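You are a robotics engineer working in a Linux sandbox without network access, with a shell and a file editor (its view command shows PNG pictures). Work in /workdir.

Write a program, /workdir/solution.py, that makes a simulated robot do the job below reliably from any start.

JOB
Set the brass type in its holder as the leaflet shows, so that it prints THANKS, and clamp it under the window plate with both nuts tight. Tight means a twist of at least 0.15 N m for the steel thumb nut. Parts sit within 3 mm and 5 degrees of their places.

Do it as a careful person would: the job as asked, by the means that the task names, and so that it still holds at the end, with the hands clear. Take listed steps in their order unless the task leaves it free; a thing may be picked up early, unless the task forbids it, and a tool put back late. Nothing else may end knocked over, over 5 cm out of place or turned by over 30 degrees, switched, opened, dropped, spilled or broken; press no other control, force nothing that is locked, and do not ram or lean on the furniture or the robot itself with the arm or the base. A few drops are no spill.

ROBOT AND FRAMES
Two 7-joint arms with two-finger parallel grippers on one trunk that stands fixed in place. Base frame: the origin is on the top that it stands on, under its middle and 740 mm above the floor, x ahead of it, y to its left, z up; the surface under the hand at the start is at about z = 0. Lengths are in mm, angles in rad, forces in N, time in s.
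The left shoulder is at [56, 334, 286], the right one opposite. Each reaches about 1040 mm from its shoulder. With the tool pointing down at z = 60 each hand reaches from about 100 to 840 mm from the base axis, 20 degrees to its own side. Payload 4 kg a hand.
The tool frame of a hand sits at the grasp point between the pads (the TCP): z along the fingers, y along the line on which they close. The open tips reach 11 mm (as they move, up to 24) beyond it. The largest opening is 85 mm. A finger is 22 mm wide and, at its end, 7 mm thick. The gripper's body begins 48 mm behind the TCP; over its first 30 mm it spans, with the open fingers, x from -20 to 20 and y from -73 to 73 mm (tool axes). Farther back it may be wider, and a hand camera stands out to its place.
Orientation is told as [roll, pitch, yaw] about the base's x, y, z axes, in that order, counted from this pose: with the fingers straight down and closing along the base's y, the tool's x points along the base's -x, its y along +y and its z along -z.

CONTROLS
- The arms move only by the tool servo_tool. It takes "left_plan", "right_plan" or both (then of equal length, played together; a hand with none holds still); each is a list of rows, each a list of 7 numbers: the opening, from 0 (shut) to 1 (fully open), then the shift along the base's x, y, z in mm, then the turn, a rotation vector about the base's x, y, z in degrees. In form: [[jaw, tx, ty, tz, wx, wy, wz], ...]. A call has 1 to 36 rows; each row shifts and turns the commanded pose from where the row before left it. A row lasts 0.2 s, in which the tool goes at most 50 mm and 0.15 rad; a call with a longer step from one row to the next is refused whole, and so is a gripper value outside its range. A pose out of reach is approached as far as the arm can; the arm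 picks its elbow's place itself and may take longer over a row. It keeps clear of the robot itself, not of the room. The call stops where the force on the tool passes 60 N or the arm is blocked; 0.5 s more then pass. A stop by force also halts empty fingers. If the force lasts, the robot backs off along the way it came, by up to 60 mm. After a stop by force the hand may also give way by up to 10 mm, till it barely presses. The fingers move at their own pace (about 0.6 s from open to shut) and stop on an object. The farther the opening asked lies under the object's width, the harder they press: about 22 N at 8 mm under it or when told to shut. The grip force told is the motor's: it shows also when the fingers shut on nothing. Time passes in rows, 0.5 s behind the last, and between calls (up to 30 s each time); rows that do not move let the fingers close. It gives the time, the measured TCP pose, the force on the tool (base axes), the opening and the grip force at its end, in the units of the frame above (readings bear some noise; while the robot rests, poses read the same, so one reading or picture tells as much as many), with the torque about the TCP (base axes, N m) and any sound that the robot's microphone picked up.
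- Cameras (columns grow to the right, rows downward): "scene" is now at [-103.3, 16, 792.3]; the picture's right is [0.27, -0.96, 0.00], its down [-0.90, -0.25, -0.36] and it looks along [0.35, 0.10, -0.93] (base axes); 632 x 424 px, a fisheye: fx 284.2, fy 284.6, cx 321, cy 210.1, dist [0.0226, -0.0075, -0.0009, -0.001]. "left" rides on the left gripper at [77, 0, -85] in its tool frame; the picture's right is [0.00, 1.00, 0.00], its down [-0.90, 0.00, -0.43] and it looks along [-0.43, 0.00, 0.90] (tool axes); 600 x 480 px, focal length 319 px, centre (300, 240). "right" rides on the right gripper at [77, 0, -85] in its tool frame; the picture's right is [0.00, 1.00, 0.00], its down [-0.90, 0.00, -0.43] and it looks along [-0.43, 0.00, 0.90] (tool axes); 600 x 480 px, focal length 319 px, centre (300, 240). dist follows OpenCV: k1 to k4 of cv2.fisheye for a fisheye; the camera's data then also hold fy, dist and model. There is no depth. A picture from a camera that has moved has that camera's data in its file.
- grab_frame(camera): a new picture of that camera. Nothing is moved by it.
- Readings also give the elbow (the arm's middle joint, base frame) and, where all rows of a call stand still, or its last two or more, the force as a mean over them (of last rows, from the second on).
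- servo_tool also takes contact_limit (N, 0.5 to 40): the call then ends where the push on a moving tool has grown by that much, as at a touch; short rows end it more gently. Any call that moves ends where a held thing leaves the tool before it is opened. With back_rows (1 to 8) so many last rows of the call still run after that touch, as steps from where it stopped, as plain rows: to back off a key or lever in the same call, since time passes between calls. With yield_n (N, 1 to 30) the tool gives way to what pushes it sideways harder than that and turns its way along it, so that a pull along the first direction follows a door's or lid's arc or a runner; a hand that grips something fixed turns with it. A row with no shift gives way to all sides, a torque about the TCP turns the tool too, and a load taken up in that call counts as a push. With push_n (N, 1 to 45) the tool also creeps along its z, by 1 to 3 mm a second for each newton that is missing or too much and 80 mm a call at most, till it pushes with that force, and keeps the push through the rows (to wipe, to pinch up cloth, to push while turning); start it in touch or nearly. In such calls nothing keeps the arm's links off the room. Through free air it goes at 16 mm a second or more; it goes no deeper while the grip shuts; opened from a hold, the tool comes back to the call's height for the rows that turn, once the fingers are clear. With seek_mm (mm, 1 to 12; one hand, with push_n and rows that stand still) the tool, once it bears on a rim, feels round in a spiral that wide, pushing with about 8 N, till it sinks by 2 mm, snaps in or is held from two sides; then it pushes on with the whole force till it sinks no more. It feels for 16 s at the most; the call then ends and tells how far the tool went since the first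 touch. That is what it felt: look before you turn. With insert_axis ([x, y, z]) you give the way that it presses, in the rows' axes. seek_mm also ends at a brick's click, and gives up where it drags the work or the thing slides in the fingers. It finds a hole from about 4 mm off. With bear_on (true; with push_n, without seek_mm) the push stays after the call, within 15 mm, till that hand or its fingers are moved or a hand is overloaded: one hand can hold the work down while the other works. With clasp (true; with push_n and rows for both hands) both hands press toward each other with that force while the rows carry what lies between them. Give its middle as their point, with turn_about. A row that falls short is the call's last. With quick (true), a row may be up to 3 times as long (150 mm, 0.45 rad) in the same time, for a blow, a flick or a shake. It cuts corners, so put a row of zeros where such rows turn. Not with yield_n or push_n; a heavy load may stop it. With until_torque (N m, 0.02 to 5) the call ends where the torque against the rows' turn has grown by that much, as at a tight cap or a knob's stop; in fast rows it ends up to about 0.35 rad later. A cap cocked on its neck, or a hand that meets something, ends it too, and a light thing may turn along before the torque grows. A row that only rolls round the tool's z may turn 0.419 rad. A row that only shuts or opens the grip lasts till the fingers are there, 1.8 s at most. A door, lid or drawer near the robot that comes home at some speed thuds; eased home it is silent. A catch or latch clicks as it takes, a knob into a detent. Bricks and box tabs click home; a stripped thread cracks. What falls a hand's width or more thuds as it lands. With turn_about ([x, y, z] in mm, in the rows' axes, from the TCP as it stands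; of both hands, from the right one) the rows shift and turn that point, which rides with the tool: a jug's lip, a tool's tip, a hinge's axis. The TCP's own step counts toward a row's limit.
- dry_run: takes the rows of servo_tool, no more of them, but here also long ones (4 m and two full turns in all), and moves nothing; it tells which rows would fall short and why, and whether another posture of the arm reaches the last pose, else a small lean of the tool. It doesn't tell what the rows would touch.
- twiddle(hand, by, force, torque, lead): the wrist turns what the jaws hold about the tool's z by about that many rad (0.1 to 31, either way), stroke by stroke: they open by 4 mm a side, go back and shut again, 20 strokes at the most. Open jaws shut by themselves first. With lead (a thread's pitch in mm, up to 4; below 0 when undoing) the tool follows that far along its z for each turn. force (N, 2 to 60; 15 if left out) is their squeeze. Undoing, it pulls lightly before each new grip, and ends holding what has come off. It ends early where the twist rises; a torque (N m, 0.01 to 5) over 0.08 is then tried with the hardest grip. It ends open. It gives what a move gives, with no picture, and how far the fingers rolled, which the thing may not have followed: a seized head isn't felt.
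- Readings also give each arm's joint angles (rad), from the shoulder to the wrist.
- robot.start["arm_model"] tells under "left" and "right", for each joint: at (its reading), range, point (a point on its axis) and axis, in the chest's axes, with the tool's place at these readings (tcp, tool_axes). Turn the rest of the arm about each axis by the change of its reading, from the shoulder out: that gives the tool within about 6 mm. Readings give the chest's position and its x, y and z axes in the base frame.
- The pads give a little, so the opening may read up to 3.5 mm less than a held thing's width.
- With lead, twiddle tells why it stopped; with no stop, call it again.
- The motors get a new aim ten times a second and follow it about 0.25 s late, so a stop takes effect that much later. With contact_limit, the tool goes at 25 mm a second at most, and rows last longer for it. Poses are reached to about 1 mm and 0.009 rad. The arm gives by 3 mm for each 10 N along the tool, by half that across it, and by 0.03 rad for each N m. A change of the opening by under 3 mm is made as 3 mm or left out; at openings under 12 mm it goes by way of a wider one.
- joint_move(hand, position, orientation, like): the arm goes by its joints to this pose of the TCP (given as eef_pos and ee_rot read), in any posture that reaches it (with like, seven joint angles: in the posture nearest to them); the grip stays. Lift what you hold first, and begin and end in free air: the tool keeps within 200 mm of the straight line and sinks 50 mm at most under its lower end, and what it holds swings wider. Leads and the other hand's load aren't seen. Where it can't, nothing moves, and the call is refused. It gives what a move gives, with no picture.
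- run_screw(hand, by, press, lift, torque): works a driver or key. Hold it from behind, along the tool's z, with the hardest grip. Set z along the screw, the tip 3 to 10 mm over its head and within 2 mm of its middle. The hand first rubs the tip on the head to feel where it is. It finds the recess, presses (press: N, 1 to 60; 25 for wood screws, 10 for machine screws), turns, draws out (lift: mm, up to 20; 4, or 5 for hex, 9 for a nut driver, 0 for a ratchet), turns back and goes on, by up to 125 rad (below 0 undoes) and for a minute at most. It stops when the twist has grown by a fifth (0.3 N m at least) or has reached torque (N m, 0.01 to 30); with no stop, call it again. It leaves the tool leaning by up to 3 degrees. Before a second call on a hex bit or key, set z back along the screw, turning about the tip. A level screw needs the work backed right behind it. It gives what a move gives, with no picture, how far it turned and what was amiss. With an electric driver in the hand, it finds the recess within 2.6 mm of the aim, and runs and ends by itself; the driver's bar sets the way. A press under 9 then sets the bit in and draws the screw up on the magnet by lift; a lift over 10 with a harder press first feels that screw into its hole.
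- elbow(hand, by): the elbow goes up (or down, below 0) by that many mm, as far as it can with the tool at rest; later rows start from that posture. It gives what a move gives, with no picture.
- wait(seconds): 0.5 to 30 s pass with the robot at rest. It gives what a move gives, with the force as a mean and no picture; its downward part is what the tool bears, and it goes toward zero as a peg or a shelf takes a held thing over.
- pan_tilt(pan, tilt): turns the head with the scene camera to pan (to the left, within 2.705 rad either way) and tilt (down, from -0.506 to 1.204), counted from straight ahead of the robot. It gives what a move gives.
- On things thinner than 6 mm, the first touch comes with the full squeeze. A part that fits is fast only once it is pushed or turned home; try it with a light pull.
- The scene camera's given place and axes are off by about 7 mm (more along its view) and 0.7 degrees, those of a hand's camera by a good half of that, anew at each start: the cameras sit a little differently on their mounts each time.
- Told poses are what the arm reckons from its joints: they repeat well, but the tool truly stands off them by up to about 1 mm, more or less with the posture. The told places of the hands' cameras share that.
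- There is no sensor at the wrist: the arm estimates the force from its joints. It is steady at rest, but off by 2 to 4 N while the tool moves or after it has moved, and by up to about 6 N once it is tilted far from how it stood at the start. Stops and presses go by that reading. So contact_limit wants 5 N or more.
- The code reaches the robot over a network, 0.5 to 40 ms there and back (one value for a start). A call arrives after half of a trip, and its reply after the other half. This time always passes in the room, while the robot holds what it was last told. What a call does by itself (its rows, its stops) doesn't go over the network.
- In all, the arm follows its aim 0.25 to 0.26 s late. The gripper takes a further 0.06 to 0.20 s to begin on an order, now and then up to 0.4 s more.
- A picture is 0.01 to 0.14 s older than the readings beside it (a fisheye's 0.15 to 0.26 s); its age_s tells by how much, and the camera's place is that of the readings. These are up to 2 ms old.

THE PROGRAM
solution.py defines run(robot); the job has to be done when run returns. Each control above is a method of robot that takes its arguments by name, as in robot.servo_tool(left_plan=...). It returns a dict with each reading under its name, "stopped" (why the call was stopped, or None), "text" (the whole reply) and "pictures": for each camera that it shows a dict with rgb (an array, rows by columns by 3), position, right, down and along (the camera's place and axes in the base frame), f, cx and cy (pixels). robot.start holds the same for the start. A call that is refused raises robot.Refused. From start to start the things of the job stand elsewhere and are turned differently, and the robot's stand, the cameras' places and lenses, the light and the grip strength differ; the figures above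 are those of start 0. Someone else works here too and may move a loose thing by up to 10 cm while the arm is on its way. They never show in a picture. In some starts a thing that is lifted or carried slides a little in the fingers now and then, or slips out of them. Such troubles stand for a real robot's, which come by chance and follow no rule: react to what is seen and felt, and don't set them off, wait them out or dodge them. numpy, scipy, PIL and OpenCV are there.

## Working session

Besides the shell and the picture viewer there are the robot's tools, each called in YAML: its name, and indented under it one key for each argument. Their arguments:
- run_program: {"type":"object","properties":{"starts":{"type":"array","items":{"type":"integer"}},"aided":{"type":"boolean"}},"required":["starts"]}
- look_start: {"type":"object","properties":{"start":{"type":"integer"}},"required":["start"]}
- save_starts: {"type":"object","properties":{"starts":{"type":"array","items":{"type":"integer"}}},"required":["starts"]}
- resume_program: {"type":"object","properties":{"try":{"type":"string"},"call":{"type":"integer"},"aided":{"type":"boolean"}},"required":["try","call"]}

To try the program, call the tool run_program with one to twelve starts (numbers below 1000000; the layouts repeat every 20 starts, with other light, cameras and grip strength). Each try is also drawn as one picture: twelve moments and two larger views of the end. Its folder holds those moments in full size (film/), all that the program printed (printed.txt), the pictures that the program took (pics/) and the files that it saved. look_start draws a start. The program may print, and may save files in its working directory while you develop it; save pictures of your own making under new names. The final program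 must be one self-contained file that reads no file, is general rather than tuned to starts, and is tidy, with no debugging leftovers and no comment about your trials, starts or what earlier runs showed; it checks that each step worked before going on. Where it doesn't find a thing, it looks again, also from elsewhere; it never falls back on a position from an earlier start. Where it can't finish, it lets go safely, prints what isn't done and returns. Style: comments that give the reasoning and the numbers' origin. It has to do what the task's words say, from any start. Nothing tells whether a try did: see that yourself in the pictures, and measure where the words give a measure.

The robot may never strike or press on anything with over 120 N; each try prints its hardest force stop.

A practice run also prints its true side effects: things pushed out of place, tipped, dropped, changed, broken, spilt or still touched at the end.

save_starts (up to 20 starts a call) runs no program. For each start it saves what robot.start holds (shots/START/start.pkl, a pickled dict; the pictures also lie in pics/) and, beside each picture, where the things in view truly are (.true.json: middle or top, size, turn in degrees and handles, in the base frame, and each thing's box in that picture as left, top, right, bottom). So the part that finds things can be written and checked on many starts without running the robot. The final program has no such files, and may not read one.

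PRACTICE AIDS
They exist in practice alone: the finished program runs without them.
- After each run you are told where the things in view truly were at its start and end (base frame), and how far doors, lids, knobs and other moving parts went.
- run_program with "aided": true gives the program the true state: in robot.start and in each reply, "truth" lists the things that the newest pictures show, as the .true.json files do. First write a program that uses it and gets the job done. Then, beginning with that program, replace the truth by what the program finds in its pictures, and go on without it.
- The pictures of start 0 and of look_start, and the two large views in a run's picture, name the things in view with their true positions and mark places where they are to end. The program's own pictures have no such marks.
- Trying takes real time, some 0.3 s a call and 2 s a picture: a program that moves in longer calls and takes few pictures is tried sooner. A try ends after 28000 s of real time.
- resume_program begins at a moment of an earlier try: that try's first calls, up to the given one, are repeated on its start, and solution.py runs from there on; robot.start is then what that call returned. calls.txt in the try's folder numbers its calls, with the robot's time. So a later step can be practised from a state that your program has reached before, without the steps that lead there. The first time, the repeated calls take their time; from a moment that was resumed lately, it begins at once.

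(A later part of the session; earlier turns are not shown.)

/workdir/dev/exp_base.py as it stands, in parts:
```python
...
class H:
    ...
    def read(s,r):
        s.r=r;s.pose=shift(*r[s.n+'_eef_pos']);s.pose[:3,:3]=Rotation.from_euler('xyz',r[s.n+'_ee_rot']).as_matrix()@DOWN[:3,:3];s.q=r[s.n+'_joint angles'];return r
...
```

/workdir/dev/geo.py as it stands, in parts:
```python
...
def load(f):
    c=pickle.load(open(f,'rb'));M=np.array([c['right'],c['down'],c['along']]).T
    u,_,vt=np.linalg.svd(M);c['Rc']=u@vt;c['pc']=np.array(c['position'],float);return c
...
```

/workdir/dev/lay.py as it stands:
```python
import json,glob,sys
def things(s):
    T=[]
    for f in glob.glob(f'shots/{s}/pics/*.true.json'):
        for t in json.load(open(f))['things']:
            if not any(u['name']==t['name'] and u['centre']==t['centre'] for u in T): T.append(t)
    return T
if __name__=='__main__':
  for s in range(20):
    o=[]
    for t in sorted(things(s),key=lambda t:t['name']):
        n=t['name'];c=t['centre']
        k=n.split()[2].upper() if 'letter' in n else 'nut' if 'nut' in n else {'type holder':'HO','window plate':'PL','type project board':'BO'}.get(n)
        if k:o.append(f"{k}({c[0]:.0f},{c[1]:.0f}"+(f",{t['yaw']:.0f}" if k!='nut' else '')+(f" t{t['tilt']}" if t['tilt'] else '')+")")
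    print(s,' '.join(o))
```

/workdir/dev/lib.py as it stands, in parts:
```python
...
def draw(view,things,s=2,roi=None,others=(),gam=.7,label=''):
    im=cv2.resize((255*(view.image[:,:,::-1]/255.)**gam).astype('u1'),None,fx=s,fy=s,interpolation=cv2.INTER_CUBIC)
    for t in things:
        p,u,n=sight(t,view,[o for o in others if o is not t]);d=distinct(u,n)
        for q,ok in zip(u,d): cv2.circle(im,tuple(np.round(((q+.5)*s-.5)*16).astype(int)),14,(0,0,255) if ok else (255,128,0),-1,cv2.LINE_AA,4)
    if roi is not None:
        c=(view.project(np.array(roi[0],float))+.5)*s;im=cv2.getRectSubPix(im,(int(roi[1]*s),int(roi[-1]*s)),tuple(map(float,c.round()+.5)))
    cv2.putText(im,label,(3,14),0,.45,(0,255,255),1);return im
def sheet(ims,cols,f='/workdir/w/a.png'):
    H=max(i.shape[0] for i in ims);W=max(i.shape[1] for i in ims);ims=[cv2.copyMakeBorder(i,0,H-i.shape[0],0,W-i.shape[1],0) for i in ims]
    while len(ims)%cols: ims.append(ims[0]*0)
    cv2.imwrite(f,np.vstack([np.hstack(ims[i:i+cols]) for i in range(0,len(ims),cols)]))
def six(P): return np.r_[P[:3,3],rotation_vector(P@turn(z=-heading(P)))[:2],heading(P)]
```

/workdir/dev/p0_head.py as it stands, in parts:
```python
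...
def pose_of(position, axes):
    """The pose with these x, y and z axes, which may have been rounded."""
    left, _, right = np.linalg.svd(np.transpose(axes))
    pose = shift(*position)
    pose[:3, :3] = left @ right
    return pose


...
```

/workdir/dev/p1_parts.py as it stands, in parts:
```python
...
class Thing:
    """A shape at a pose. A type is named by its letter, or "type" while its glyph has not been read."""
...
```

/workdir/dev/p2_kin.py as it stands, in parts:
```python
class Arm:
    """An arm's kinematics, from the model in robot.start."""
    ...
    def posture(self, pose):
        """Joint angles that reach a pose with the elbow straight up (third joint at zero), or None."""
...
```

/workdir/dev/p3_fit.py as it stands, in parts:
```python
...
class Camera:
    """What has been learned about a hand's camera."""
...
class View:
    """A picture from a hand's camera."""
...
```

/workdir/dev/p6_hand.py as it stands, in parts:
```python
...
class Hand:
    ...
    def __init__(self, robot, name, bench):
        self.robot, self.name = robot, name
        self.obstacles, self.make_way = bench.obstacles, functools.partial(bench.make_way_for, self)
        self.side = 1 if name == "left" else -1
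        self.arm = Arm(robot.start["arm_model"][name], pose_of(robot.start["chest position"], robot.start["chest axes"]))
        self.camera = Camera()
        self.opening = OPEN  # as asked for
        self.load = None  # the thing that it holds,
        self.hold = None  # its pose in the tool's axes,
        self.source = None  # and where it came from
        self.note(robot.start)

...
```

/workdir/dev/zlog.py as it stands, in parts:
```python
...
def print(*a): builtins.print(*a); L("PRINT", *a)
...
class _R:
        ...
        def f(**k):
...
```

run_program:
  starts: [1]

```text
start 1: the program ran to its end; ended at 1250 s after 542 calls; force stops 0; side effects: none; picture: runs/010_start1/film.png
truly, at the start (base frame, mm): type holder middle [225.0, -22.0, 24.0], turned -88.0 degrees; brass letter t type middle [334.0, 101.0, 20.0], turned 105.0 degrees; brass letter h type middle [138.0, 59.0, 20.0], turned -26.0 degrees; brass letter a type middle [250.0, 274.0, 20.0], turned -144.0 degrees; brass letter n type middle [300.0, 187.0, 20.0], turned -90.0 degrees; brass letter k type middle [272.0, 11.0, 20.0], turned -178.0 degrees; brass letter s type middle [236.0, 147.0, 20.0], turned -91.0 degrees; window plate middle [338.0, -109.0, 21.0], turned -88.0 degrees; steel thumb nut middle [158.0, 115.0, 13.0], turned 164.0 degrees; steel thumb nut middle [402.0, -68.0, 13.0], turned 141.0 degrees; stamp leaflet middle [564.0, -27.0, 133.0], turned -92.0 degrees; type project board middle [280.0, -21.0, 9.0], turned -88.0 degrees; brass letter y type middle [366.0, 167.0, 20.0], turned -87.0 degrees; floral paper pad middle [569.0, 520.0, 14.0], turned -97.0 degrees; script paper pad middle [574.0, 525.0, 5.0], turned -86.0 degrees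; brass letter l type middle [170.0, 167.0, 20.0], turned -84.0 degrees
truly, at the end (base frame, mm): type holder middle [225.0, -22.0, 24.0], turned -89.0 degrees; brass letter t type middle [380.0, 80.0, 20.0], turned 179.0 degrees; brass letter h type middle [405.0, 79.0, 20.0], turned 179.0 degrees; brass letter a type middle [225.0, -31.0, 30.0], turned -89.0 degrees; brass letter n type middle [225.0, -9.0, 30.0], turned -89.0 degrees; brass letter k type middle [224.0, 12.0, 30.0], turned -89.0 degrees; brass letter s type middle [224.0, 32.0, 30.0], turned -89.0 degrees; window plate middle [338.0, -109.0, 21.0], turned -88.0 degrees; steel thumb nut middle [158.0, 115.0, 13.0], turned 164.0 degrees; steel thumb nut middle [402.0, -68.0, 13.0], turned 141.0 degrees
While trying to lay the plate on: the A is not where it was.
While trying to lay the plate on: the holder is not where it was.
While trying to lay the plate on: the holder is not where it was.
While trying to set the T: the holder is not where it was.
While trying to set the T: the holder is not where it was.
While trying to set the T: the holder is not where it was.
While trying to set the T: the holder is not where it was.
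While trying to set the T: the holder is not where it was.
Not done: set the T, set the S, lay the plate on, put the first nut on, put the second nut on, tighten the first nut, tighten the second nut
```

```bash
cd /workdir; cut -c1-230 runs/010_start1/log.txt | sed -n 1,150p
```

```text
[   0      0     0] > get_clear
[   0      0     0] > take_stock None
[   0      0     0]  > set_up
[   0      0     0]   > survey ((260,150,280,0),(260,230,300,90),(260,30,300,90),(270,100,280,180))
[  18     59    43]   > calibrate right <4>
[  33     82    60]    fit holder[225.22 -21.12  24.08   0.04   0.2   91.69] by [ 1.87 -0.28 -0.92  0.2  -0.04 -0.31] met 0.95 views 9
[  33     82    60]    fit plate[ 337.89 -107.92   21.87   -0.07   -0.3    91.65] by [ 3.08 -0.89 -1.13 -0.3   0.07  1.65] met 0.94 views 9
[  33     82    60]    mount [-0.72 -2.3  -2.92 -0.07 -0.16 -0.4 ]
[  33     82    60]   > calibrate left <4>
[  49    115    84]    fit holder[225.97 -22.65  25.35  -0.03   0.29  91.58] by [-1.55 -0.7   1.27  0.09  0.07 -0.12] met 0.97 views 9
[  49    115    84]    fit plate[ 338.39 -109.54   23.19   -0.07   -0.29   91.56] by [-1.63 -0.46  1.32  0.01  0.01 -0.09] met 0.98 views 9
[  49    115    84]    mount [ 0.24  2.93  3.99 -0.15 -0.03  0.14]
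[  49    115    84]   fit board[280.67 -20.84   6.5    0.07  -0.01  91.55] by [-1.82  0.39 -1.5  -0.01 -0.07 -0.45] met 0.84 views 8
[  49    115    85]   > turn_holder_by_mark
[  55    122    90]  > find_parts .
[  55    122    90]   > examine type [274.   6.  18.]
[  64    157   113]    recognise [58, 61, 64] K[ 272.24   10.72   18.83   -0.06    0.05 -177.89]
[  64    157   113]   < examine K[ 272.24   10.72   19.      0.      0.   -177.89]
[  64    157   113]   > examine type [140.  64.  18.]
[  73    192   134]    recognise [67, 70, 73] H[138.99  59.29  19.23  -0.03  -0.   154.08]
[  73    192   134]   < examine H[138.99  59.29  19.     0.     0.   -25.92]
[  73    192   134]   > examine type [338. 102.  18.]
[  82    230   159]    recognise [76, 79, 82] T[334.78 100.63  18.86   0.    -0.03 104.91]
[  82    230   159]   < examine T[334.78 100.63  19.     0.     0.   104.91]
[  82    230   159]   > examine type [240. 146.  18.]
[  91    266   185]    recognise [85, 88, 91] S[236.63 146.62  18.7    0.02  -0.05  89.47]
[  91    266   185]   < examine S[236.63 146.62  19.     0.     0.   -90.53]
[  91    266   185]   > examine type [362. 166.  18.]
[ 100    302   210]    recognise [94, 97, 100] Y[366.16 166.21  18.5    0.07   0.   -86.84]
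[ 100    302   210]   < examine Y[366.16 166.21  19.     0.     0.   -86.84]
[ 100    302   210]   > examine type [174. 168.  18.]
[ 109    336   233]    recognise [103, 106, 109] L[171.09 167.12  19.05  -0.02  -0.05 -84.6 ]
[ 109    336   233]   < examine L[171.09 167.12  19.     0.     0.   -84.6 ]
[ 109    336   233]   > examine type [294. 184.  18.]
[ 118    371   256]    recognise [112, 115, 118] N[300.56 186.39  19.14  -0.03   0.02  90.28]
[ 118    371   256]   < examine N[300.56 186.39  19.     0.     0.   -89.72]
[ 118    371   256]   > examine type [254. 266.  18.]
[ 127    405   279]    recognise [121, 124, 127] A[ 250.28  273.18   19.1    -0.04   -0.01 -144.45]
[ 127    405   279]   < examine A[ 250.28  273.18   19.      0.      0.   -144.45]
[ 127    405   280]   > examine nut [400. -68.  13.]
[ 136    428   298]    recognise [130, 133, 136] nut[402.14 -68.06  12.83  -0.    -0.01  -0.  ]
[ 136    428   298]   < examine nut[402.14 -68.06  13.     0.     0.    -0.  ]
[ 136    428   298]   > examine nut [156. 116.  13.]
[ 145    451   316]    recognise [139, 142, 145] nut[158.51 114.65  12.79  -0.02  -0.01   0.  ]
[ 145    451   316]   < examine nut[158.51 114.65  13.     0.     0.     0.  ]
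[ 145    451   316] > set_type T
[ 145    451   316]  > choose_grip T[334.78 100.63  19.     0.     0.   104.91] (grip[-3.1   0.   22.87  0.    0.    0.  ]w22.0,grip[ -3.1    0.    22.87   0.     0.   180.  ]w22.0) .
[ 147    451   317]  < choose_grip (left,grip[-3.1   0.   22.87  0.    0.    0.  ]w22.0,34.00,[227.47 -76.27  29.38  -0.03   0.29 -88.42])
[ 147    451   317]  > pick_up T[334.78 100.63  19.     0.     0.   104.91] left grip[-3.1   0.   22.87  0.    0.    0.  ]w22.0 34.00
[ 150    462   322]   > confirm T[334.78 100.63  19.     0.     0.   104.91] <1>
[ 150    462   322]    fit T[334.77 100.74  18.92  -0.04   0.02 104.99] by [ 0.1  -0.02 -0.08  0.03  0.04  0.08] met 0.88 views [150]
[ 150    462   322]   > take T[334.77 100.74  18.92  -0.04   0.02 104.99] [335.58  97.76  41.8   -0.04   0.02 104.99] 22.00
[ 151    462   323]    glide [335.59  97.78  66.8   -0.04   0.02 104.99] miss [ 0.21 -0.47 -0.4   0.31 -0.04 -0.32]  w33.6
[ 152    464   324]    glide [335.58  97.76  41.8   -0.04   0.02 104.99] miss [ 0.41 -0.12 -0.2   0.31 -0.15  0.2 ]  w33.6
[ 154    466   326]    glide [335.8   97.5   86.8    0.18  -0.25 104.79] miss [-0.46  0.19 -0.3   0.    0.11 -0.  ]  w22.1
[ 155    477   337]  > sight_load left
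[ 156    477   338]   fit T[229.23 -75.24  63.17   0.55   0.11 -88.59] by [ 1.9   1.08 -1.26 -0.01  0.68  0.02] met 0.82 views [156]
[ 156    477   338]   fit holder[226.3  -22.08  25.63   0.01  -0.01 -88.42] by [-0.55  0.35  0.63  0.01  0.01  0.  ] met 1.00 views [156]
[ 156    477   338]  > lower_into left [50.65  0.    4.    0.    0.    0.  ] 7.00 4
[ 157    479   340]   glide [226.59 -67.16  63.69  -0.83   0.27 -88.65] miss [ 0.68 -0.87  0.19  0.05  0.13 -0.36]  w22.1
[ 157    479   340]   > sight_load left
[ 158    479   340]    fit T[226.99 -72.68  38.38   0.71   0.1  -88.02] by [ 0.69  0.16 -1.03 -0.03  0.57  0.05] met 0.89 views [158]
[ 158    479   341]    fit holder[226.32 -22.26  25.65  -0.03   0.02 -88.44] by [ 0.17  0.01  0.65 -0.02 -0.03 -0.02] met 1.00 views [158]
[ 159    479   341]   glide [226.42 -66.36  63.72  -1.44   0.25 -88.71] miss [-0.24 -0.73 -0.67  0.23  0.06  0.1 ]  w22.1
[ 160    482   344]   glide [226.42 -66.37  52.22  -1.44   0.25 -88.71] miss [0.07 0.18 0.12 0.23 0.06 0.1 ]  w22.1
[ 161    483   347]  glide [226.5  -69.37  55.42  -1.44   0.25 -88.71] miss [ 0.36  0.11 -0.09  0.23  0.12  0.1 ]  w22.1
[ 161    483   347]  > release
[ 163    486   348]   glide [226.97 -67.86 100.58  -1.45   0.47 -88.3 ] miss [-0.21 -0.88 -0.    0.    0.    0.  ]  w32.0
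[ 164    486   349]  fit holder[226.09 -22.47  25.9    0.07   0.   -88.42] by [ 0.2  -0.24  0.9   0.    0.07  0.02] met 0.99 views [164]
[ 164    486   349]  > confirm T[227.55 -75.69  29.83   0.07   0.   -88.52] <1>
[ 164    486   349]   fit T[227.63 -75.55  29.78   0.07  -0.06 -89.49] by [-0.14  0.08 -0.05  0.06 -0.   -0.97] met 0.93 views [164]
[ 164    486   349] > set_type H
[ 164    486   349]  > choose_grip H[138.99  59.29  19.     0.     0.   -25.92] (grip[-2.5   0.   22.87  0.    0.    0.  ]w22.0,grip[ -2.5    0.    22.87   0.     0.   180.  ]w22.0) .
[ 166    486   349]  < choose_grip (left,grip[-2.5   0.   22.87  0.    0.    0.  ]w22.0,34.00,[227.   -55.41  29.86   0.07   0.   -88.42])
[ 166    486   349]  > pick_up H[138.99  59.29  19.     0.     0.   -25.92] left grip[-2.5   0.   22.87  0.    0.    0.  ]w22.0 34.00
[ 169    502   361]   > confirm H[138.99  59.29  19.     0.     0.   -25.92] <1>
[ 169    502   361]    fit H[139.06  59.31  18.97  -0.06  -0.01 -25.93] by [ 0.05  0.05 -0.03 -0.05 -0.04 -0.01] met 0.84 views [169]
[ 169    502   361]   > take H[139.06  59.31  18.97  -0.06  -0.01 -25.93] [136.81  60.43  41.84  -0.06  -0.01 -25.93] 22.00
[ 170    503   361]    glide [136.8   60.46  66.84  -0.06  -0.01 -25.93] miss [-0.2   0.04  0.55  0.07  0.04  0.37]  w35.2
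[ 171    505   363]    glide [136.81  60.43  41.84  -0.06  -0.01 -25.93] miss [-0.28  0.55  0.54  0.07  0.04 -0.15]  w35.2
[ 173    507   366]    glide [137.3   60.7   86.5   -0.1    0.05 -25.78] miss [ 0.49  0.09 -0.9   0.    0.    0.  ]  w22.1
[ 174    523   383]  > sight_load left
[ 175    523   384]   fit H[227.3  -52.82  64.1   -0.3    0.15 -88.52] by [ 0.9   0.69 -0.77 -0.05 -0.38  0.04] met 0.92 views [175]
[ 175    523   384]   fit holder[226.08 -22.45  25.67   0.03   0.01 -88.4 ] by [-0.02 -0.01  0.67 -0.01  0.03  0.01] met 0.97 views [175]
[ 175    523   384]  > lower_into left [29.95  0.    4.    0.    0.    0.  ] 7.00 4
[ 176    525   386]   glide [226.16 -49.51  62.97   0.44   0.04 -88.29] miss [-0.3   0.33  0.57 -0.37 -0.16 -0.4 ]  w22.1
[ 176    525   386]   > sight_load left
[ 177    525   386]    fit H[227.45 -52.74  38.67   0.2   -0.34 -87.98] by [ 0.    0.02 -0.43 -0.01  0.31  0.03] met 0.88 views [177]
[ 177    525   386]    fit holder[226.07 -22.4   25.66  -0.01  -0.02 -88.44] by [-0.05 -0.    0.66  0.02 -0.01 -0.04] met 0.96 views [177]
[ 178    525   387]   glide [226.09 -49.3   62.39   0.09  -0.02 -88.36] miss [-0.7   0.09 -0.31  0.25  0.02  0.05]  w22.1
[ 179    528   390]   glide [226.09 -49.31  50.89   0.09  -0.02 -88.36] miss [-0.8   0.29 -0.71  0.25  0.02  0.05]  w22.1
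[ 180    529   392]  glide [226.17 -52.3   54.09   0.09  -0.02 -88.36] miss [-0.49 -0.39  0.09 -0.27  0.19  0.05]  w22.1
[ 180    529   392]  > release
[ 182    531   394]   glide [225.58 -53.03  99.     0.29  -0.28 -88.41] miss [0.42 0.23 0.3  0.   0.   0.  ]  w32.0
[ 183    531   394]  fit holder[226.2  -22.55  25.91   0.05   0.   -88.44] by [ 0.15  0.12  0.91 -0.    0.05 -0.  ] met 0.99 views [183]
[ 183    531   394]  > confirm H[226.83 -55.9   29.88   0.05   0.   -88.49] <1>
[ 183    531   394]   fit H[227.   -54.51  29.84  -0.01  -0.1  -87.92] by [-1.39  0.2  -0.04  0.1  -0.06  0.58] met 0.84 views [183]
[ 183    531   394] > set_type A
[ 183    531   394]  > choose_grip A[ 250.28  273.18   19.      0.      0.   -144.45] (grip[-1.4   0.   22.87  0.    0.    0.  ]w22.0,grip[ -1.4    0.    22.87   0.     0.   180.  ]w22.0) .
[ 186    547   405]  < choose_grip (right,grip[-1.4   0.   22.87  0.    0.    0.  ]w22.0,34.00,[226.49 -33.1   29.9    0.05   0.   -88.44])
[ 186    547   405]  > pick_up A[ 250.28  273.18   19.      0.      0.   -144.45] right grip[-1.4   0.   22.87  0.    0.    0.  ]w22.0 34.00
[ 189    558   413]   > confirm A[ 250.28  273.18   19.      0.      0.   -144.45] <1>
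[ 189    558   413]    fit A[ 249.98  274.7    18.8    -0.06    0.07 -144.48] by [-0.64 -1.41 -0.2   0.01 -0.09 -0.02] met 0.81 views [189]
[ 189    558   413]   > take A[ 249.98  274.7    18.8    -0.06    0.07 -144.48] [ 251.14  275.54   41.67   -0.06    0.07 -144.48] 22.00
[ 190    559   413]    glide [ 251.17  275.57   66.67   -0.06    0.07 -144.48] miss [-0.52  0.08 -0.23 -0.28  0.09  0.02]  w34.4
[ 191    561   414]    glide [ 251.14  275.54   41.67   -0.06    0.07 -144.48] miss [ 0.14 -0.1   0.57 -0.1  -0.43  0.02]  w34.4
[ 193    563   418]    glide [ 251.2   275.8    86.4    -0.33    0.26 -144.5 ] miss [ 0.22  0.03  0.1   0.   -0.11 -0.  ]  w22.1
[ 194    567   423]  > sight_load right
[ 195    567   423]   fit A[225.59 -30.39  63.79  -2.39   0.04 -88.44] by [-0.2  -0.55 -0.61  0.   -2.18  0.06] met 0.90 views [195]
[ 195    567   423]   fit holder[224.96 -20.68  24.32  -0.04   0.02 -88.36] by [-1.9  -1.19 -0.68 -0.02 -0.04  0.09] met 0.98 views [195]
[ 195    567   423]  > lower_into right [7.55 0.   4.   0.   0.   0.  ] 7.00 4
[ 196    569   426]   glide [225.69 -27.68  61.58   1.83  -0.03 -88.44] miss [ 0.61 -0.07 -0.8  -0.04  0.29  0.08]  w22.1
[ 196    569   426]   > sight_load right
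[ 197    569   426]    fit A[225.31 -28.59  38.05   2.2    0.05 -88.42] by [ 1.08  0.17 -1.09 -0.01  1.95  0.02] met 0.85 views [197]
[ 197    569   426]    fit holder[225.5  -20.69  24.42  -0.01  -0.   -88.37] by [ 0.02  0.53 -0.58  0.   -0.01 -0.01] met 0.96 views [197]
[ 198    570   427]   glide [225.98 -25.8   61.69  -0.08  -0.11 -88.47] miss [ 0.39  0.23 -0.81 -0.29  0.09  0.05]  w22.1
[ 199    573   431]   glide [225.98 -25.8   50.19  -0.08  -0.11 -88.47] miss [ 0.3   0.13 -1.31 -0.18  0.09  0.05]  w22.1
[ 200    574   434]  glide [226.06 -28.8   53.39  -0.08  -0.11 -88.47] miss [ 0.7   0.15  0.99  0.11 -0.03  0.05]  w22.1
[ 200    574   434]  > release
[ 202    576   436]   glide [226.29 -28.01  97.4   -0.12   0.11 -88.52] miss [-0.67 -0.81 -0.3   0.    0.    0.  ]  w32.3
[ 203    576   436]  fit holder[225.39 -20.35  24.52  -0.     0.01 -88.36] by [-0.33 -0.09 -0.48 -0.01 -0.    0.02] met 1.00 views [203]
[ 203    576   436]  > confirm A[225.78 -30.21  28.52  -0.     0.01 -88.41] <1>
[ 203    576   436]   fit A[225.58 -29.15  28.51  -0.15   0.01 -88.05] by [-1.07 -0.17 -0.01  0.   -0.14  0.36] met 0.91 views [203]
[ 203    576   436] > set_type N
[ 203    576   436]  > choose_grip N[300.56 186.39  19.     0.     0.   -89.72] (grip[-2.15  0.   22.87  0.    0.    0.  ]w22.0,grip[ -2.15   0.    22.87   0.     0.   180.  ]w22.0) .
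[ 205    576   436]  < choose_grip (right,grip[-2.15  0.   22.87  0.    0.    0.  ]w22.0,34.00,[225.04  -8.16  28.52  -0.     0.01 -88.36])
[ 205    576   436]  > pick_up N[300.56 186.39  19.     0.     0.   -89.72] right grip[-2.15  0.   22.87  0.    0.    0.  ]w22.0 34.00
[ 208    581   440]   > confirm N[300.56 186.39  19.     0.     0.   -89.72] <1>
[ 208    581   440]    fit N[299.78 188.33  18.88  -0.12  -0.03 -89.53] by [-1.95 -0.77 -0.12  0.03 -0.12  0.19] met 0.89 views [208]
[ 208    581   440]   > take N[299.78 188.33  18.88  -0.12  -0.03 -89.53] [299.75 190.53  41.75  -0.12  -0.03 -89.53] 22.00
[ 209    582   440]    glide [299.74 190.58  66.75  -0.12  -0.03 -89.53] miss [-0.48 -0.65 -0.15  0.14  0.12 -0.03]  w35.2
[ 210    584   442]    glide [299.75 190.53  41.75  -0.12  -0.03 -89.53] miss [-0.23  0.24 -0.15  0.2   0.12  0.08]  w35.2
[ 212    586   445]    glide [300.1  190.4   87.1   -0.     0.17 -89.61] miss [ 0.5 -0.1 -0.4  0.   0.   0. ]  w22.1
[ 213    588   448]  > sight_load right
[ 214    588   449]   fit N[224.47  -7.71  63.44 -11.32  -0.1  -88.46] by [  2.28  -0.17  -0.54   0.   -11.31   0.01] met 0.78 views [214]
[ 214    588   449]   fit holder[225.54 -20.85  24.3    0.01   0.   -88.34] by [ 0.5   0.13 -0.7   0.    0.01  0.02] met 0.99 views [214]
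[ 214    588   449]  > lower_into right [-15.2   0.    4.    0.    0.    0. ] 7.00 4
[ 215    590   451]   glide [225.36  -6.1   62.44  11.43   0.53 -88.41] miss [-0.29  0.33 -0.12 -0.02  0.07 -0.14]  w22.1
[ 215    590   451]   > sight_load right
[ 216    590   452]    fit N[225.21  -6.31  38.11   0.01  -0.05 -88.18] by [ 0.37 -0.25 -0.25  0.   -0.08  0.03] met 0.78 views [216]
[ 216    590   452]    fit holder[225.57 -21.26  24.24   0.01   0.02 -88.41] by [ 0.41  0.02 -0.76 -0.02  0.02 -0.07] met 0.98 views [216]
[ 217    591   453]   glide [225.67  -6.16  61.64  11.51   0.54 -88.51] miss [-0.36  0.03  0.58 -0.03 -0.01 -0.24]  w22.1
[ 218    594   456]   glide [225.66  -6.16  50.14  11.51   0.54 -88.51] miss [ 1.41  0.24 -3.65 -0.03 -0.01 -0.24] TOUCH w22.1
[ 219    595   459]  glide [225.75  -9.16  53.34  11.51   0.54 -88.51] miss [ 0.11 -0.05 -0.75 -0.19 -0.01  0.27]  w22.1
[ 219    595   459]  > release
[ 221    597   461]   glide [225.78 -18.18  96.79  11.51   0.35 -88.8 ] miss [-0.72 -0.2  -1.07 -0.    0.11 -0.  ]  w32.0
[ 222    597   461]  fit holder[225.97 -20.97  24.69   0.01   0.01 -88.36] by [-0.28  0.41 -0.31 -0.01  0.01  0.04] met 0.98 views [222]
[ 222    597   461]  > confirm N[225.63  -8.81  28.7    0.01   0.01 -88.66] <1>
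[ 222    597   461]   fit N[225.86  -9.59  28.68  -0.05  -0.02 -88.78] by [ 0.78  0.21 -0.01  0.03 -0.06 -0.12] met 0.69 views [222]
[ 222    597   461] > set_type K
```

```bash
cd /workdir; cut -c1-200 runs/010_start1/log.txt | sed -n 151,262p | grep -v "glide\|choose_grip\|> confirm\|> take\|> release\|pick_up\|> sight"
```

```text
[ 227    604   467]    fit K[ 272.37   12.02   18.85   -0.01    0.06 -178.32] by [-0.17 -1.3  -0.15  0.01 -0.06 -0.42] met 0.87 views [227]
[ 233    614   476]   fit K[224.67  15.83  63.29  -1.03  -0.14 -88.27] by [-0.2  -0.3  -0.45 -0.02 -0.92  0.04] met 0.79 views [233]
[ 233    614   476]   fit holder[225.53 -20.78  24.17   0.01   0.   -88.35] by [-0.21 -0.43 -0.83 -0.    0.01  0.02] met 0.94 views [233]
[ 233    614   476]  > lower_into right [-36.55   0.     4.     0.     0.     0.  ] 7.00 4
[ 235    616   479]    fit K[224.51  14.53  37.86   0.07   0.31 -88.23] by [ 0.33 -0.1  -0.31 -0.02  0.25  0.02] met 0.90 views [235]
[ 235    616   479]    fit holder[225.47 -21.01  24.27   0.05   0.01 -88.34] by [ 0.23 -0.07 -0.73 -0.01  0.05  0.01] met 0.97 views [235]
[ 241    623   488]  fit holder[225.32 -21.15  24.44   0.02   0.04 -88.34] by [ 0.14 -0.16 -0.56 -0.04  0.03 -0.  ] met 0.97 views [241]
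[ 241    623   488]   fit K[224.27  13.24  28.43  -0.09  -0.03 -87.8 ] by [-0.85  0.15 -0.03  0.06 -0.12  0.96] met 0.85 views [241]
[ 241    623   488] > set_type S
[ 246    626   490]    fit S[235.54 148.94  18.92  -0.07  -0.02 -90.88] by [-2.31 -1.11 -0.08  0.02 -0.07 -0.36] met 0.85 views [246]
[ 252    633   497]   fit S[223.3   31.76  63.02   1.18   0.17 -88.32] by [ 0.42 -0.35 -0.69  0.02  1.14 -0.02] met 0.92 views [252]
[ 252    633   497]   fit holder[225.86 -21.46  24.17  -0.1   -0.01 -88.34] by [ 0.33  0.53 -0.83  0.01 -0.1   0.  ] met 1.00 views [252]
[ 252    633   497]  > lower_into right [-53.8   0.    4.    0.    0.    0. ] 7.00 4
[ 254    635   499]    fit S[224.23  32.44  37.54  -1.56  -0.36 -88.2 ] by [ 0.34  0.2   0.03 -0.01 -1.61  0.01] met 0.88 views [254]
[ 254    635   499]    fit holder[225.5  -20.9   24.73  -0.01   0.02 -88.34] by [-0.57 -0.34 -0.27 -0.03 -0.01 -0.  ] met 1.00 views [254]
[ 259    640   505]  fit holder[225.53 -19.68  25.28  -0.01   0.   -88.35] by [-1.21  0.07  0.28 -0.   -0.01 -0.01] met 1.00 views [259]
[ 259    640   505]   fit S[223.9   34.02  29.26  -0.21  -0.42 -87.9 ] by [-0.17 -0.56  0.12  0.42 -0.22  0.59] met 0.91 views [259]
[ 259    640   505] > lay_plate
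[ 259    640   505]  > inspect_row
[ 268    658   517]   fit holder[225.97 -22.12  25.33  -0.05   0.09 -88.93] by [ 2.4   0.35  0.34 -0.09 -0.04 -0.58] met 0.57 views [262, 265, 268]
[ 268    658   517]    fit T[228.53 -73.51  29.26   1.31  -1.9  -89.25] by [ 1.62  1.22 -0.48  1.93  1.34  0.77] met 0.89 views [262, 265, 268]
[ 268    658   517]    fit H[226.85 -53.1   28.96  -0.24  -2.36 -88.26] by [ 1.    0.21 -0.54  2.33 -0.21  0.16] met 0.78 views [262, 265, 268]
[ 268    658   517]    fit A[225.76 -30.98  28.84   0.41  -0.86 -88.37] by [ 0.53 -0.32 -0.42  0.96  0.57  0.26] met 0.53 views [262, 265, 268]
[ 268    658   517] PRINT While trying to lay the plate on: the A is not where it was.
[ 268    658   517] > get_clear
[ 268    658   517]  > examine type [226.11 -30.39  35.  ]
[ 277    677   530]   recognise [271, 274, 277] A[225.38 -31.36  27.77   0.01  -0.1  -88.53]
[ 277    677   530]  < examine A[225.38 -31.36  27.77   0.01  -0.1  -88.53]
[ 277    677   530] > lay_plate
[ 277    677   530]  > inspect_row
[ 286    714   551]   fit holder[229.3  -21.19  25.88  -0.15  -0.12 -90.22] by [-0.73  2.55  0.81  0.12 -0.15 -1.29] met 0.49 views [280, 283, 286]
[ 286    714   551] PRINT While trying to lay the plate on: the holder is not where it was.
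[ 286    714   551] > get_clear
[ 286    714   551]  > survey ((260,150,280,0),(260,230,300,90),(260,30,300,90),(270,100,280,180))
[ 305    772   593]  > find_again plate[ 338.39 -109.54   23.19   -0.07   -0.29  -88.44] (-0.62,-0.08) 0.25 (23.00,13,33,45) .
[ 314    785   604]   fit plate[ 338.34 -109.66   22.79    0.03   -0.    -88.43] by [ 0.12 -0.06 -0.21  0.    0.03  0.01] met 0.96 views [308, 311, 314]
[ 314    785   605]   fit plate[ 338.34 -109.66   22.78    0.03   -0.    -88.43] by [ 0.12 -0.06  9.78  0.    0.03  0.02] met 0.96 views [308, 311, 314]
[ 314    785   605]   fit plate[ 338.34 -109.66   22.8     0.03    0.01  -88.43] by [  0.12  -0.06 -10.2   -0.01   0.03   0.02] met 0.96 views [308, 311, 314]
[ 314    785   605]   fit plate[ 338.71 -108.04   35.66    1.25    2.68  -88.15] by [-1.48  0.36 -9.34 -2.64  1.33  0.29] met 0.53 views [308, 311, 314]
[ 314    785   605]  < find_again [ 338.34 -109.66   22.78    0.03   -0.    -88.43]
[ 314    785   605]  > find_again holder[225.97 -22.12  25.33  -0.05   0.09 -88.93] (0.10,-0.03) 0.07 (25.00) .
[ 323    819   630]   fit holder[225.96 -22.46  24.89   0.13   0.26 -88.45] by [ 0.34 -0.01 -0.11 -0.25  0.14  0.48] met 0.97 views [317, 320, 323]
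[ 323    819   630]  < find_again [225.96 -22.46  24.89   0.13   0.26 -88.45]
[ 323    819   630]  > find_parts .
[ 323    819   632] > lay_plate
[ 323    819   632]  > inspect_row
[ 332    856   659]   fit holder[224.69 -24.    24.93   0.    -0.02 -89.51] by [ 1.13 -0.75 -0.02  0.02 -0.   -1.06] met 0.45 views [326, 329, 332]
[ 332    856   659] PRINT While trying to lay the plate on: the holder is not where it was.
[ 332    856   659] > get_clear
[ 332    856   659]  > survey ((260,150,280,0),(260,230,300,90),(260,30,300,90),(270,100,280,180))
[ 349    913   700]  > find_again plate[ 338.34 -109.66   22.78    0.03   -0.    -88.43] (-0.62,-0.08) 0.25 (23.00,13,33,45) .
[ 358    925   710]   fit plate[ 338.88 -108.29   22.5     0.21    0.71  -88.3 ] by [-1.35  0.58 -0.5  -0.7   0.23  0.13] met 0.83 views [352, 355, 358]
[ 358    925   710]   fit plate[ 338.88 -108.3    22.42    0.24    0.78  -88.31] by [-1.34  0.58  9.42 -0.77  0.26  0.12] met 0.83 views [352, 355, 358]
[ 358    925   711]   fit plate[ 338.88 -108.29   22.55    0.2     0.66  -88.3 ] by [ -1.35   0.59 -10.45  -0.65   0.22   0.13] met 0.83 views [352, 355, 358]
[ 358    925   711]   fit plate[ 339.54 -109.86   37.83   -0.94   -0.8   -88.01] by [ 0.24  1.2  -7.17  0.77 -0.96  0.42] met 0.56 views [352, 355, 358]
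[ 358    925   711]  < find_again [ 338.88 -108.29   22.55    0.2     0.66  -88.3 ]
[ 358    925   711]  > find_again holder[225.96 -22.46  24.89   0.13   0.26 -88.45] (0.10,-0.03) 0.07 (25.00) .
[ 367    936   720]   fit holder[225.24 -21.01  23.8    0.07   0.31 -88.32] by [-1.47 -0.68 -1.2  -0.31  0.08  0.13] met 0.93 views [361, 364, 367]
[ 367    936   720]  < find_again [225.24 -21.01  23.8    0.07   0.31 -88.32]
[ 367    936   720]  > find_parts .
[ 367    936   720]   > examine type [230.  36.  18.]
[ 376    946   728]    recognise [370, 373, 376] S[224.11  32.86  28.42  -0.01  -0.01  92.45]
[ 376    946   728]   < examine S[224.11  32.86  28.42  -0.01  -0.01 -87.55]
[ 376    946   728]   > examine type [218. -80.  18.]
[ 385    978   752]    recognise [379, 382, 385] T[226.82 -74.08  28.22   0.01   0.01 -87.36]
[ 385    978   752]   < examine T[226.82 -74.08  28.22   0.01   0.01 -87.36]
[ 385    978   754] > set_type T
[ 390    991   763]    fit T[226.67 -73.59  28.22  -0.01   0.08 -89.11] by [-0.5  -0.13  0.   -0.07 -0.02 -1.75] met 0.81 views [390]
```

```bash
cd /workdir; ls runs/010_start1/pics | head -12 | tr '\n' ' '; cat >> dev/lib.py <<'E'
class Run:
    def __init__(s,d):
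        s.d=d if '/' in d else glob.glob(f'/workdir/runs/*{d}')[0];s.D=pickle.load(open(s.d+'/dbg.pkl','rb'));s.cams={}
        for h,c in s.D['cams'].items(): s.cams[h]=Camera();s.cams[h].mount,s.cams[h].felt=c[:2]
        s.fits=s.D['fits']
    def view(s,n):
        v=s.D['views'][n];rgb=cv2.imread(f"{s.d}/pics/{n:03d}_{v['hand']}.png")[:,:,::-1];T=v['told']
        V=View(dict(rgb=rgb,position=T[:3,3],right=T[:3,0],down=T[:3,1],along=T[:3,2],f=v['f'],cx=v['centre'][0]+.5,cy=v['centre'][1]+.5),s.cams[v['hand']],v['tool'],v['width']);V.tool=v['tool'];V.n=n;V.opening=v['width'];return V
    def at(s,n): return [f for f in s.fits if n in f['views']]
    def show(s,n,scale=1,roi=None,which=None):
        ts=[Thing(a,c) for f in s.at(n) for a,b,c in f['things'] if which in(None,a)];o=[Thing(*x) for f in s.at(n)[-1:] for x in f['others']]
        return draw(s.view(n),ts,scale,(ts[0].position,*roi) if roi else None,[x for x in o if x.name not in [t.name for t in ts]],label=str(n))
E
python3 - <<'E'
exec(open('dev/lib.py').read())
R=Run('010_start1')
sheet([R.show(n,3.4,(110,110)) for n in (156,158,175,195,197,214)],3)
E
```

```text
000_left.json 000_left.png 000_right.json 000_right.png 000_scene.json 000_scene.png 004_left.json 004_left.png 006_left.json 006_left.png 009_left.json 009_left.png [ WARN:0@0.402] global loadsave.cpp:275 findDecoder imread_('/workdir/runs/010_start1/pics/156_left.png'): can't open/read file: check file path/integrity
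Traceback (most recent call last):
  File "<stdin>", line 3, in <module>
  File "<string>", line 36, in show
  File "<string>", line 31, in view
TypeError: 'NoneType' object is not subscriptable
```

View /workdir/w/a.png

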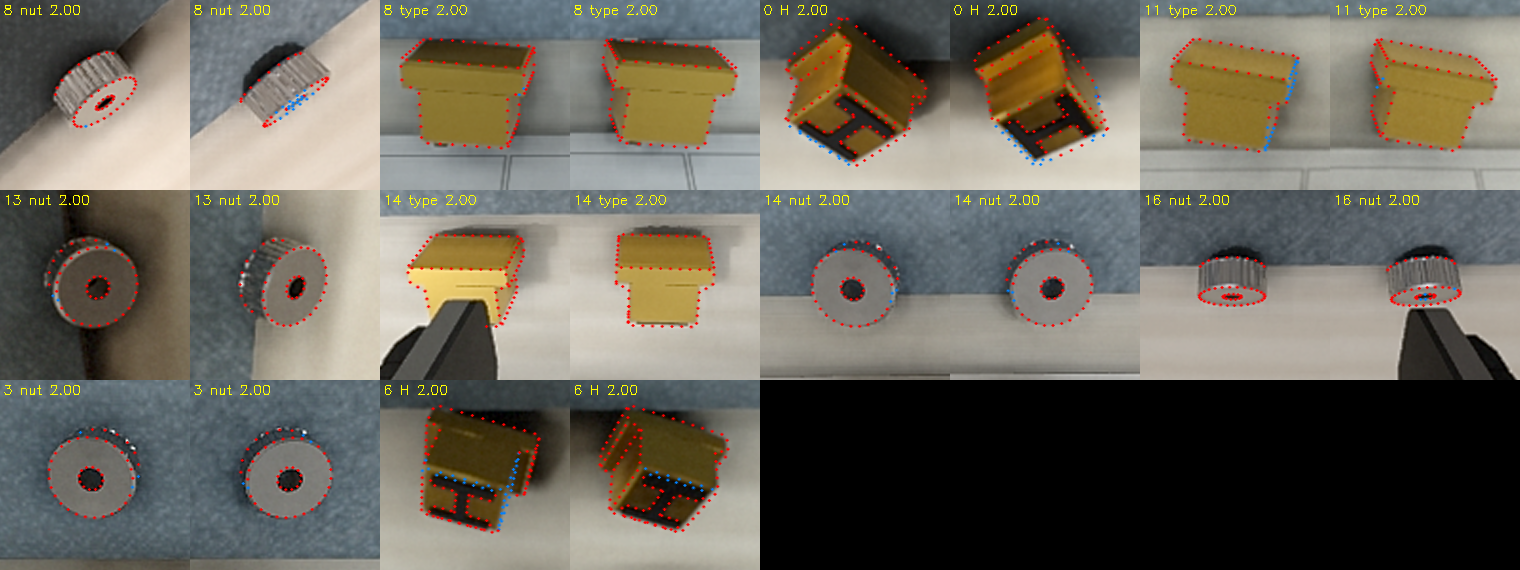

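```bash
cd /workdir; ls runs/010_start1/pics/*.png | wc -l; ls runs/010_start1/pics | grep png | tr '\n' ' ' | cut -c1-900; echo; sed -n '1,8p;148,160p' runs/010_start1/calls.txt | cut -c1-150; python3 -c "
import pickle;print(list(pickle.load(open('runs/010_start1/dbg.pkl','rb'))['views']))"
```

```text
149
000_left.png 000_right.png 000_scene.png 004_left.png 006_left.png 009_left.png 012_left.png 016_right.png 019_right.png 021_right.png 024_right.png 028_right.png 031_right.png 035_right.png 038_right.png 042_right.png 047_left.png 050_left.png 054_left.png 057_left.png 061_left.png 064_left.png 068_left.png 072_left.png 076_left.png 079_left.png 083_left.png 087_left.png 090_left.png 094_left.png 098_left.png 101_left.png 105_left.png 109_left.png 112_left.png 116_left.png 120_left.png 123_left.png 127_left.png 130_left.png 134_left.png 137_left.png 141_left.png 144_left.png 147_left.png 151_left.png 154_left.png 158_left.png 161_left.png 164_left.png 167_left.png 171_left.png 174_left.png 179_left.png 186_left.png 188_left.png 194_left.png 200_left.png 206_left.png 208_left.png 215_left.png 222_right.png 228_right.png 230_right.png 236_right.png 241_right.png 248_right.png 250_right.pn

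1 2.8 s joint_move
2 19.0 s joint_move
3 19.1 s grab_frame
4 23.1 s joint_move
5 23.1 s grab_frame
6 25.9 s joint_move
7 25.9 s grab_frame
8 32.0 s joint_move
148 454.1 s servo_tool
149 461.6 s joint_move
150 461.6 s grab_frame
151 462.4 s servo_tool
152 464.3 s servo_tool
153 465.3 s servo_tool
154 466.4 s servo_tool
155 476.8 s joint_move
156 476.8 s grab_frame
157 478.6 s servo_tool
158 478.6 s grab_frame
159 479.4 s servo_tool
160 481.9 s servo_tool
[3, 5, 7, 9, 12, 14, 16, 18, 21, 24, 27, 30, 33, 37, 40, 43, 46, 49, 52, 55, 58, 61, 64, 67, 70, 73, 76, 79, 82, 85, 88, 91, 94, 97, 100, 103, 106, 109, 112, 115, 118, 121, 124, 127, 130, 133, 136, 139, 142, 145, 150, 156, 158, 164, 169, 175, 177, 183, 189, 195, 197, 203, 208, 214, 216, 222, 227, 233, 235, 241, 246, 252, 254, 259, 262, 265, 268, 271, 274, 277, 280, 283, 286, 289, 291, 293, 295, 299, 301, 303, 305, 308, 311, 314, 317, 320, 323, 326, 329, 332, 334, 336, 338, 340, 343, 345, 347, 349, 352, 355, 358, 361, 364, 367, 370, 373, 376, 379, 382, 385, 390, 396, 405, 408, 411, 416, 422, 431, 434, 437, 442, 454, 457, 462, 467, 475, 484, 487, 492, 497, 505, 514, 517, 522, 527, 535]
```

```bash
cd /workdir; sed -n '1,12p;56,82p' runs/010_start1/calls.txt | tr '\n' ';'; python3 - <<'E'
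s=open('dev/lib.py').read()
s=s.replace('''rgb=cv2.imread(f"{s.d}/pics/{n:03d}_{v['hand']}.png")''','''rgb=cv2.imread(sorted(glob.glob(s.d+'/pics/*.png'),key=lambda f:int(f.split('/')[-1].split('_')[0]))[3+list(s.D['views']).index(n)])''')
open('dev/lib.py','w').write(s)
exec(open('dev/lib.py').read())
R=Run('010_start1')
sheet([R.show(n,3.2,(110,110)) for n in (156,158,175,195,197,214)],3)
st=pickle.load(open('shots/1/start.pkl','rb'));A=Arm(st['arm_model']['left'],pose_of(st['chest position'],st['chest axes']))
for n in (55,58,61,64,67,70,73): print(n,np.degrees(A.posture(R.D['views'][n]['tool'])))
E
```

```text
1 2.8 s joint_move;2 19.0 s joint_move;3 19.1 s grab_frame;4 23.1 s joint_move;5 23.1 s grab_frame;6 25.9 s joint_move;7 25.9 s grab_frame;8 32.0 s joint_move;9 32.0 s grab_frame;10 42.7 s joint_move;11 45.6 s joint_move;12 45.6 s grab_frame;56 122.5 s dry_run;57 136.8 s joint_move;58 136.8 s grab_frame;59 136.8 s dry_run;60 153.6 s joint_move;61 153.6 s grab_frame;62 153.6 s dry_run;63 157.1 s joint_move;64 157.1 s grab_frame;65 157.6 s dry_run;66 174.3 s joint_move;67 174.3 s grab_frame;68 174.3 s dry_run;69 189.6 s joint_move;70 189.6 s grab_frame;71 189.6 s dry_run;72 192.5 s joint_move;73 192.6 s grab_frame;74 192.9 s dry_run;75 208.9 s joint_move;76 208.9 s grab_frame;77 208.9 s dry_run;78 226.2 s joint_move;79 226.2 s grab_frame;80 226.2 s dry_run;81 229.6 s joint_move;82 229.6 s grab_frame;55 [ 91.47  31.6    0.   107.84  33.27  53.54  97.56]
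58 [  37.16   45.2     0.     86.34  -19.61   68.52 -171.09]
61 [ 59.88  23.39   0.   116.82  10.93  31.97 146.5 ]
64 [ 59.16  53.43   0.    68.39   5.51  84.36 151.34]
67 [  42.     32.6     0.    115.31  -25.58   52.23 -166.77]
70 [ 79.2   13.42   0.   133.91  18.11  28.1  120.37]
73 [ 68.99  41.63   0.    95.43   1.01  69.72 142.93]
```

View /workdir/w/a.png

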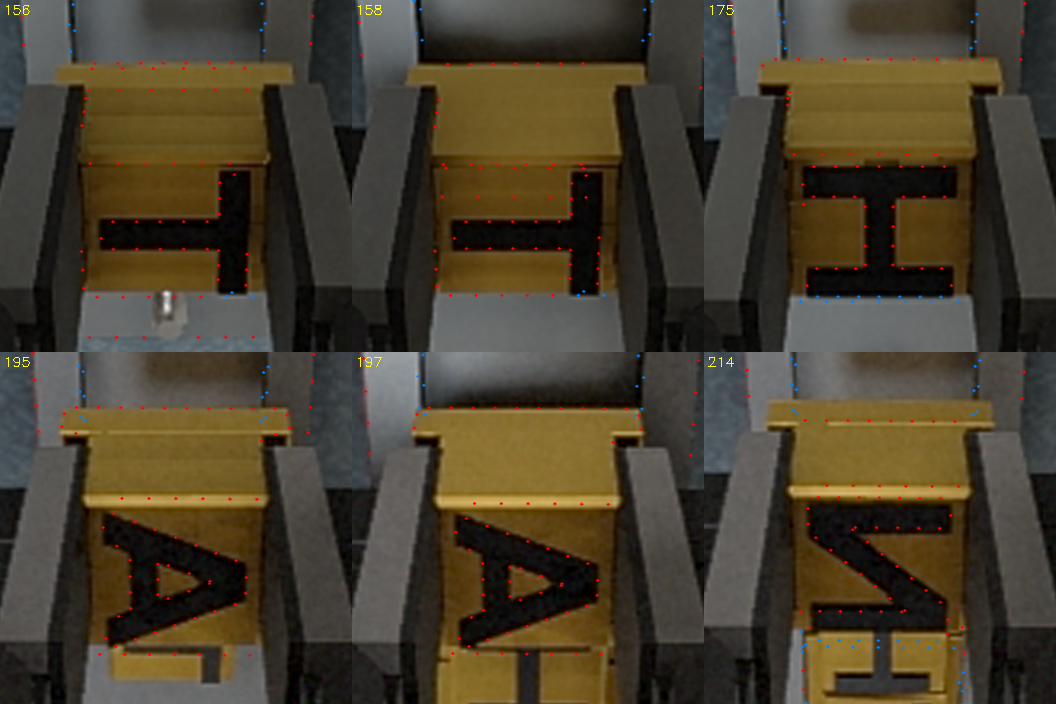

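```bash
cd /workdir; cut -c1-200 runs/010_start1/log.txt | sed -n 262,300p | grep  "fit\|PRINT\|put_down"; python3 - <<'E'
exec(open('dev/lib.py').read())
R=Run('010_start1')
sheet([cv2.resize(R.show(n,2),None,fx=.5,fy=.5,interpolation=cv2.INTER_AREA) for n in (396,265)],2)
E
```

```text
[ 396    997   771]   fit T[226.92 -60.15  57.6    2.81   0.25 -88.15] by [-3.2  -0.65  2.08  0.03  2.94  0.05] met 0.85 views [396]
[ 396    997   771]   fit holder[225.65 -21.    25.04   0.    -0.   -88.42] by [ 0.01  0.14  0.03  0.    0.   -0.12] met 0.15 views [396]
[ 396    997   771] PRINT While trying to set the T: the holder is not where it was.
[ 397    998   772]  > put_down [226.67 -73.59  28.22  -0.01   0.08 -89.11]
[ 416   1032   804]    fit T[227.04 -72.07  31.77  -0.1    0.06 -87.81] by [-0.29  0.23 -0.02 -0.01 -0.   -0.17] met 0.87 views [416]
[ 422   1038   813]   fit T[227.34 -61.82  56.04   0.96   0.38 -88.4 ] by [-1.62 -0.16  0.28  0.    0.73  0.04] met 0.74 views [422]
[ 422   1038   813]   fit holder[224.97 -21.02  25.05   0.     0.   -88.23] by [ 0.   -0.09  0.04  0.    0.    0.08] met 0.10 views [422]
[ 422   1038   813] PRINT While trying to set the T: the holder is not where it was.
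[ 423   1039   814]  > put_down [227.04 -72.07  31.77  -0.1    0.06 -87.81]
```

View /workdir/w/a.png

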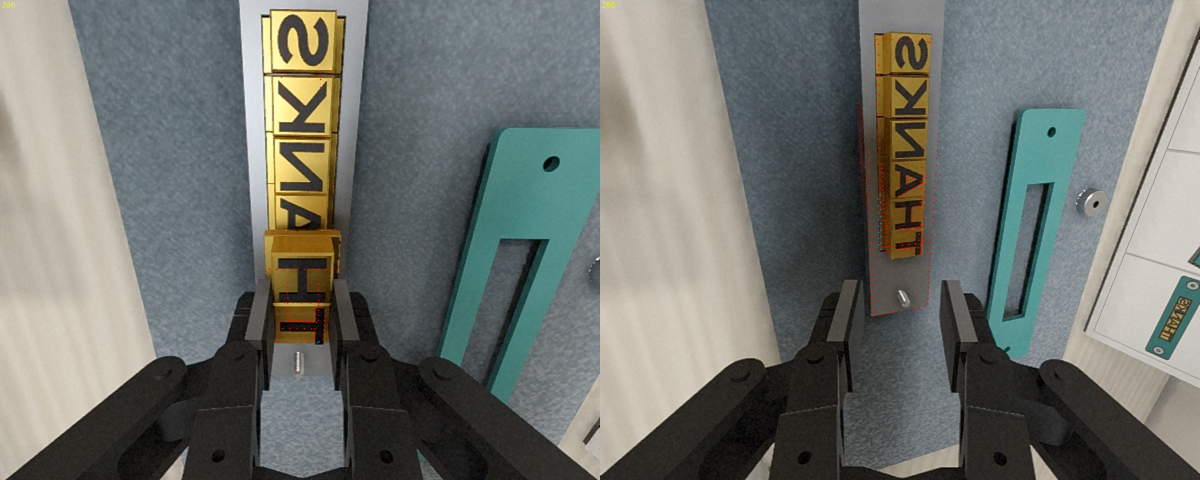

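```bash
cd /workdir; python3 - <<'E'
exec(open('dev/lib.py').read())
R=Run('010_start1');ims=[]
for n in (396,265,156,3):
    v=R.view(n);im=v.image[:,:,::-1].copy();im[~v.free]=im[~v.free]*.6+(0,0,100);ims.append(cv2.resize(im.astype('u1'),None,fx=.5,fy=.5))
sheet(ims,4)
for f in R.at(396)+R.at(265)[:1]: print([(a,six(c)) for a,b,c in f['things']],[(a,six(b)[:3]) for a,b in f['others']])
E
```

```text
[('T', array([226.92, -60.15,  57.6 ,   2.81,   0.25, -88.15]))] []
[('holder', array([225.65, -21.  ,  25.04,   0.  ,  -0.  , -88.42]))] [('plate', array([ 338.88, -108.29,   22.55])), ('K', array([224.16,   5.08,  25.87])), ('H', array([226.47, -46.41,  27.93])), ('Y', array([366.16, 166.21,  19.  ])), ('L', array([171.09, 167.12,  19.  ])), ('N', array([225.06, -12.49,  26.77])), ('nut', array([402.14, -68.06,  13.  ])), ('nut', array([158.51, 114.65,  13.  ])), ('A', array([225.05, -28.63,  26.23])), ('S', array([224.11,  32.86,  28.42])), ('T', array([226.92, -60.15,  57.6 ]))]
[('holder', array([225.97, -22.12,  25.33,  -0.05,   0.09, -88.93]))] [('plate', array([ 338.39, -109.54,   23.19])), ('K', array([224.48,  14.32,  29.15])), ('H', array([226.39, -51.28,  29.28])), ('T', array([227.15, -72.16,  29.32])), ('S', array([223.9 ,  34.02,  29.26])), ('Y', array([366.16, 166.21,  19.  ])), ('L', array([171.09, 167.12,  19.  ])), ('N', array([225.42,  -8.43,  29.22])), ('A', array([225.73, -28.38,  29.27])), ('nut', array([402.14, -68.06,  13.  ])), ('nut', array([158.51, 114.65,  13.  ]))]
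```

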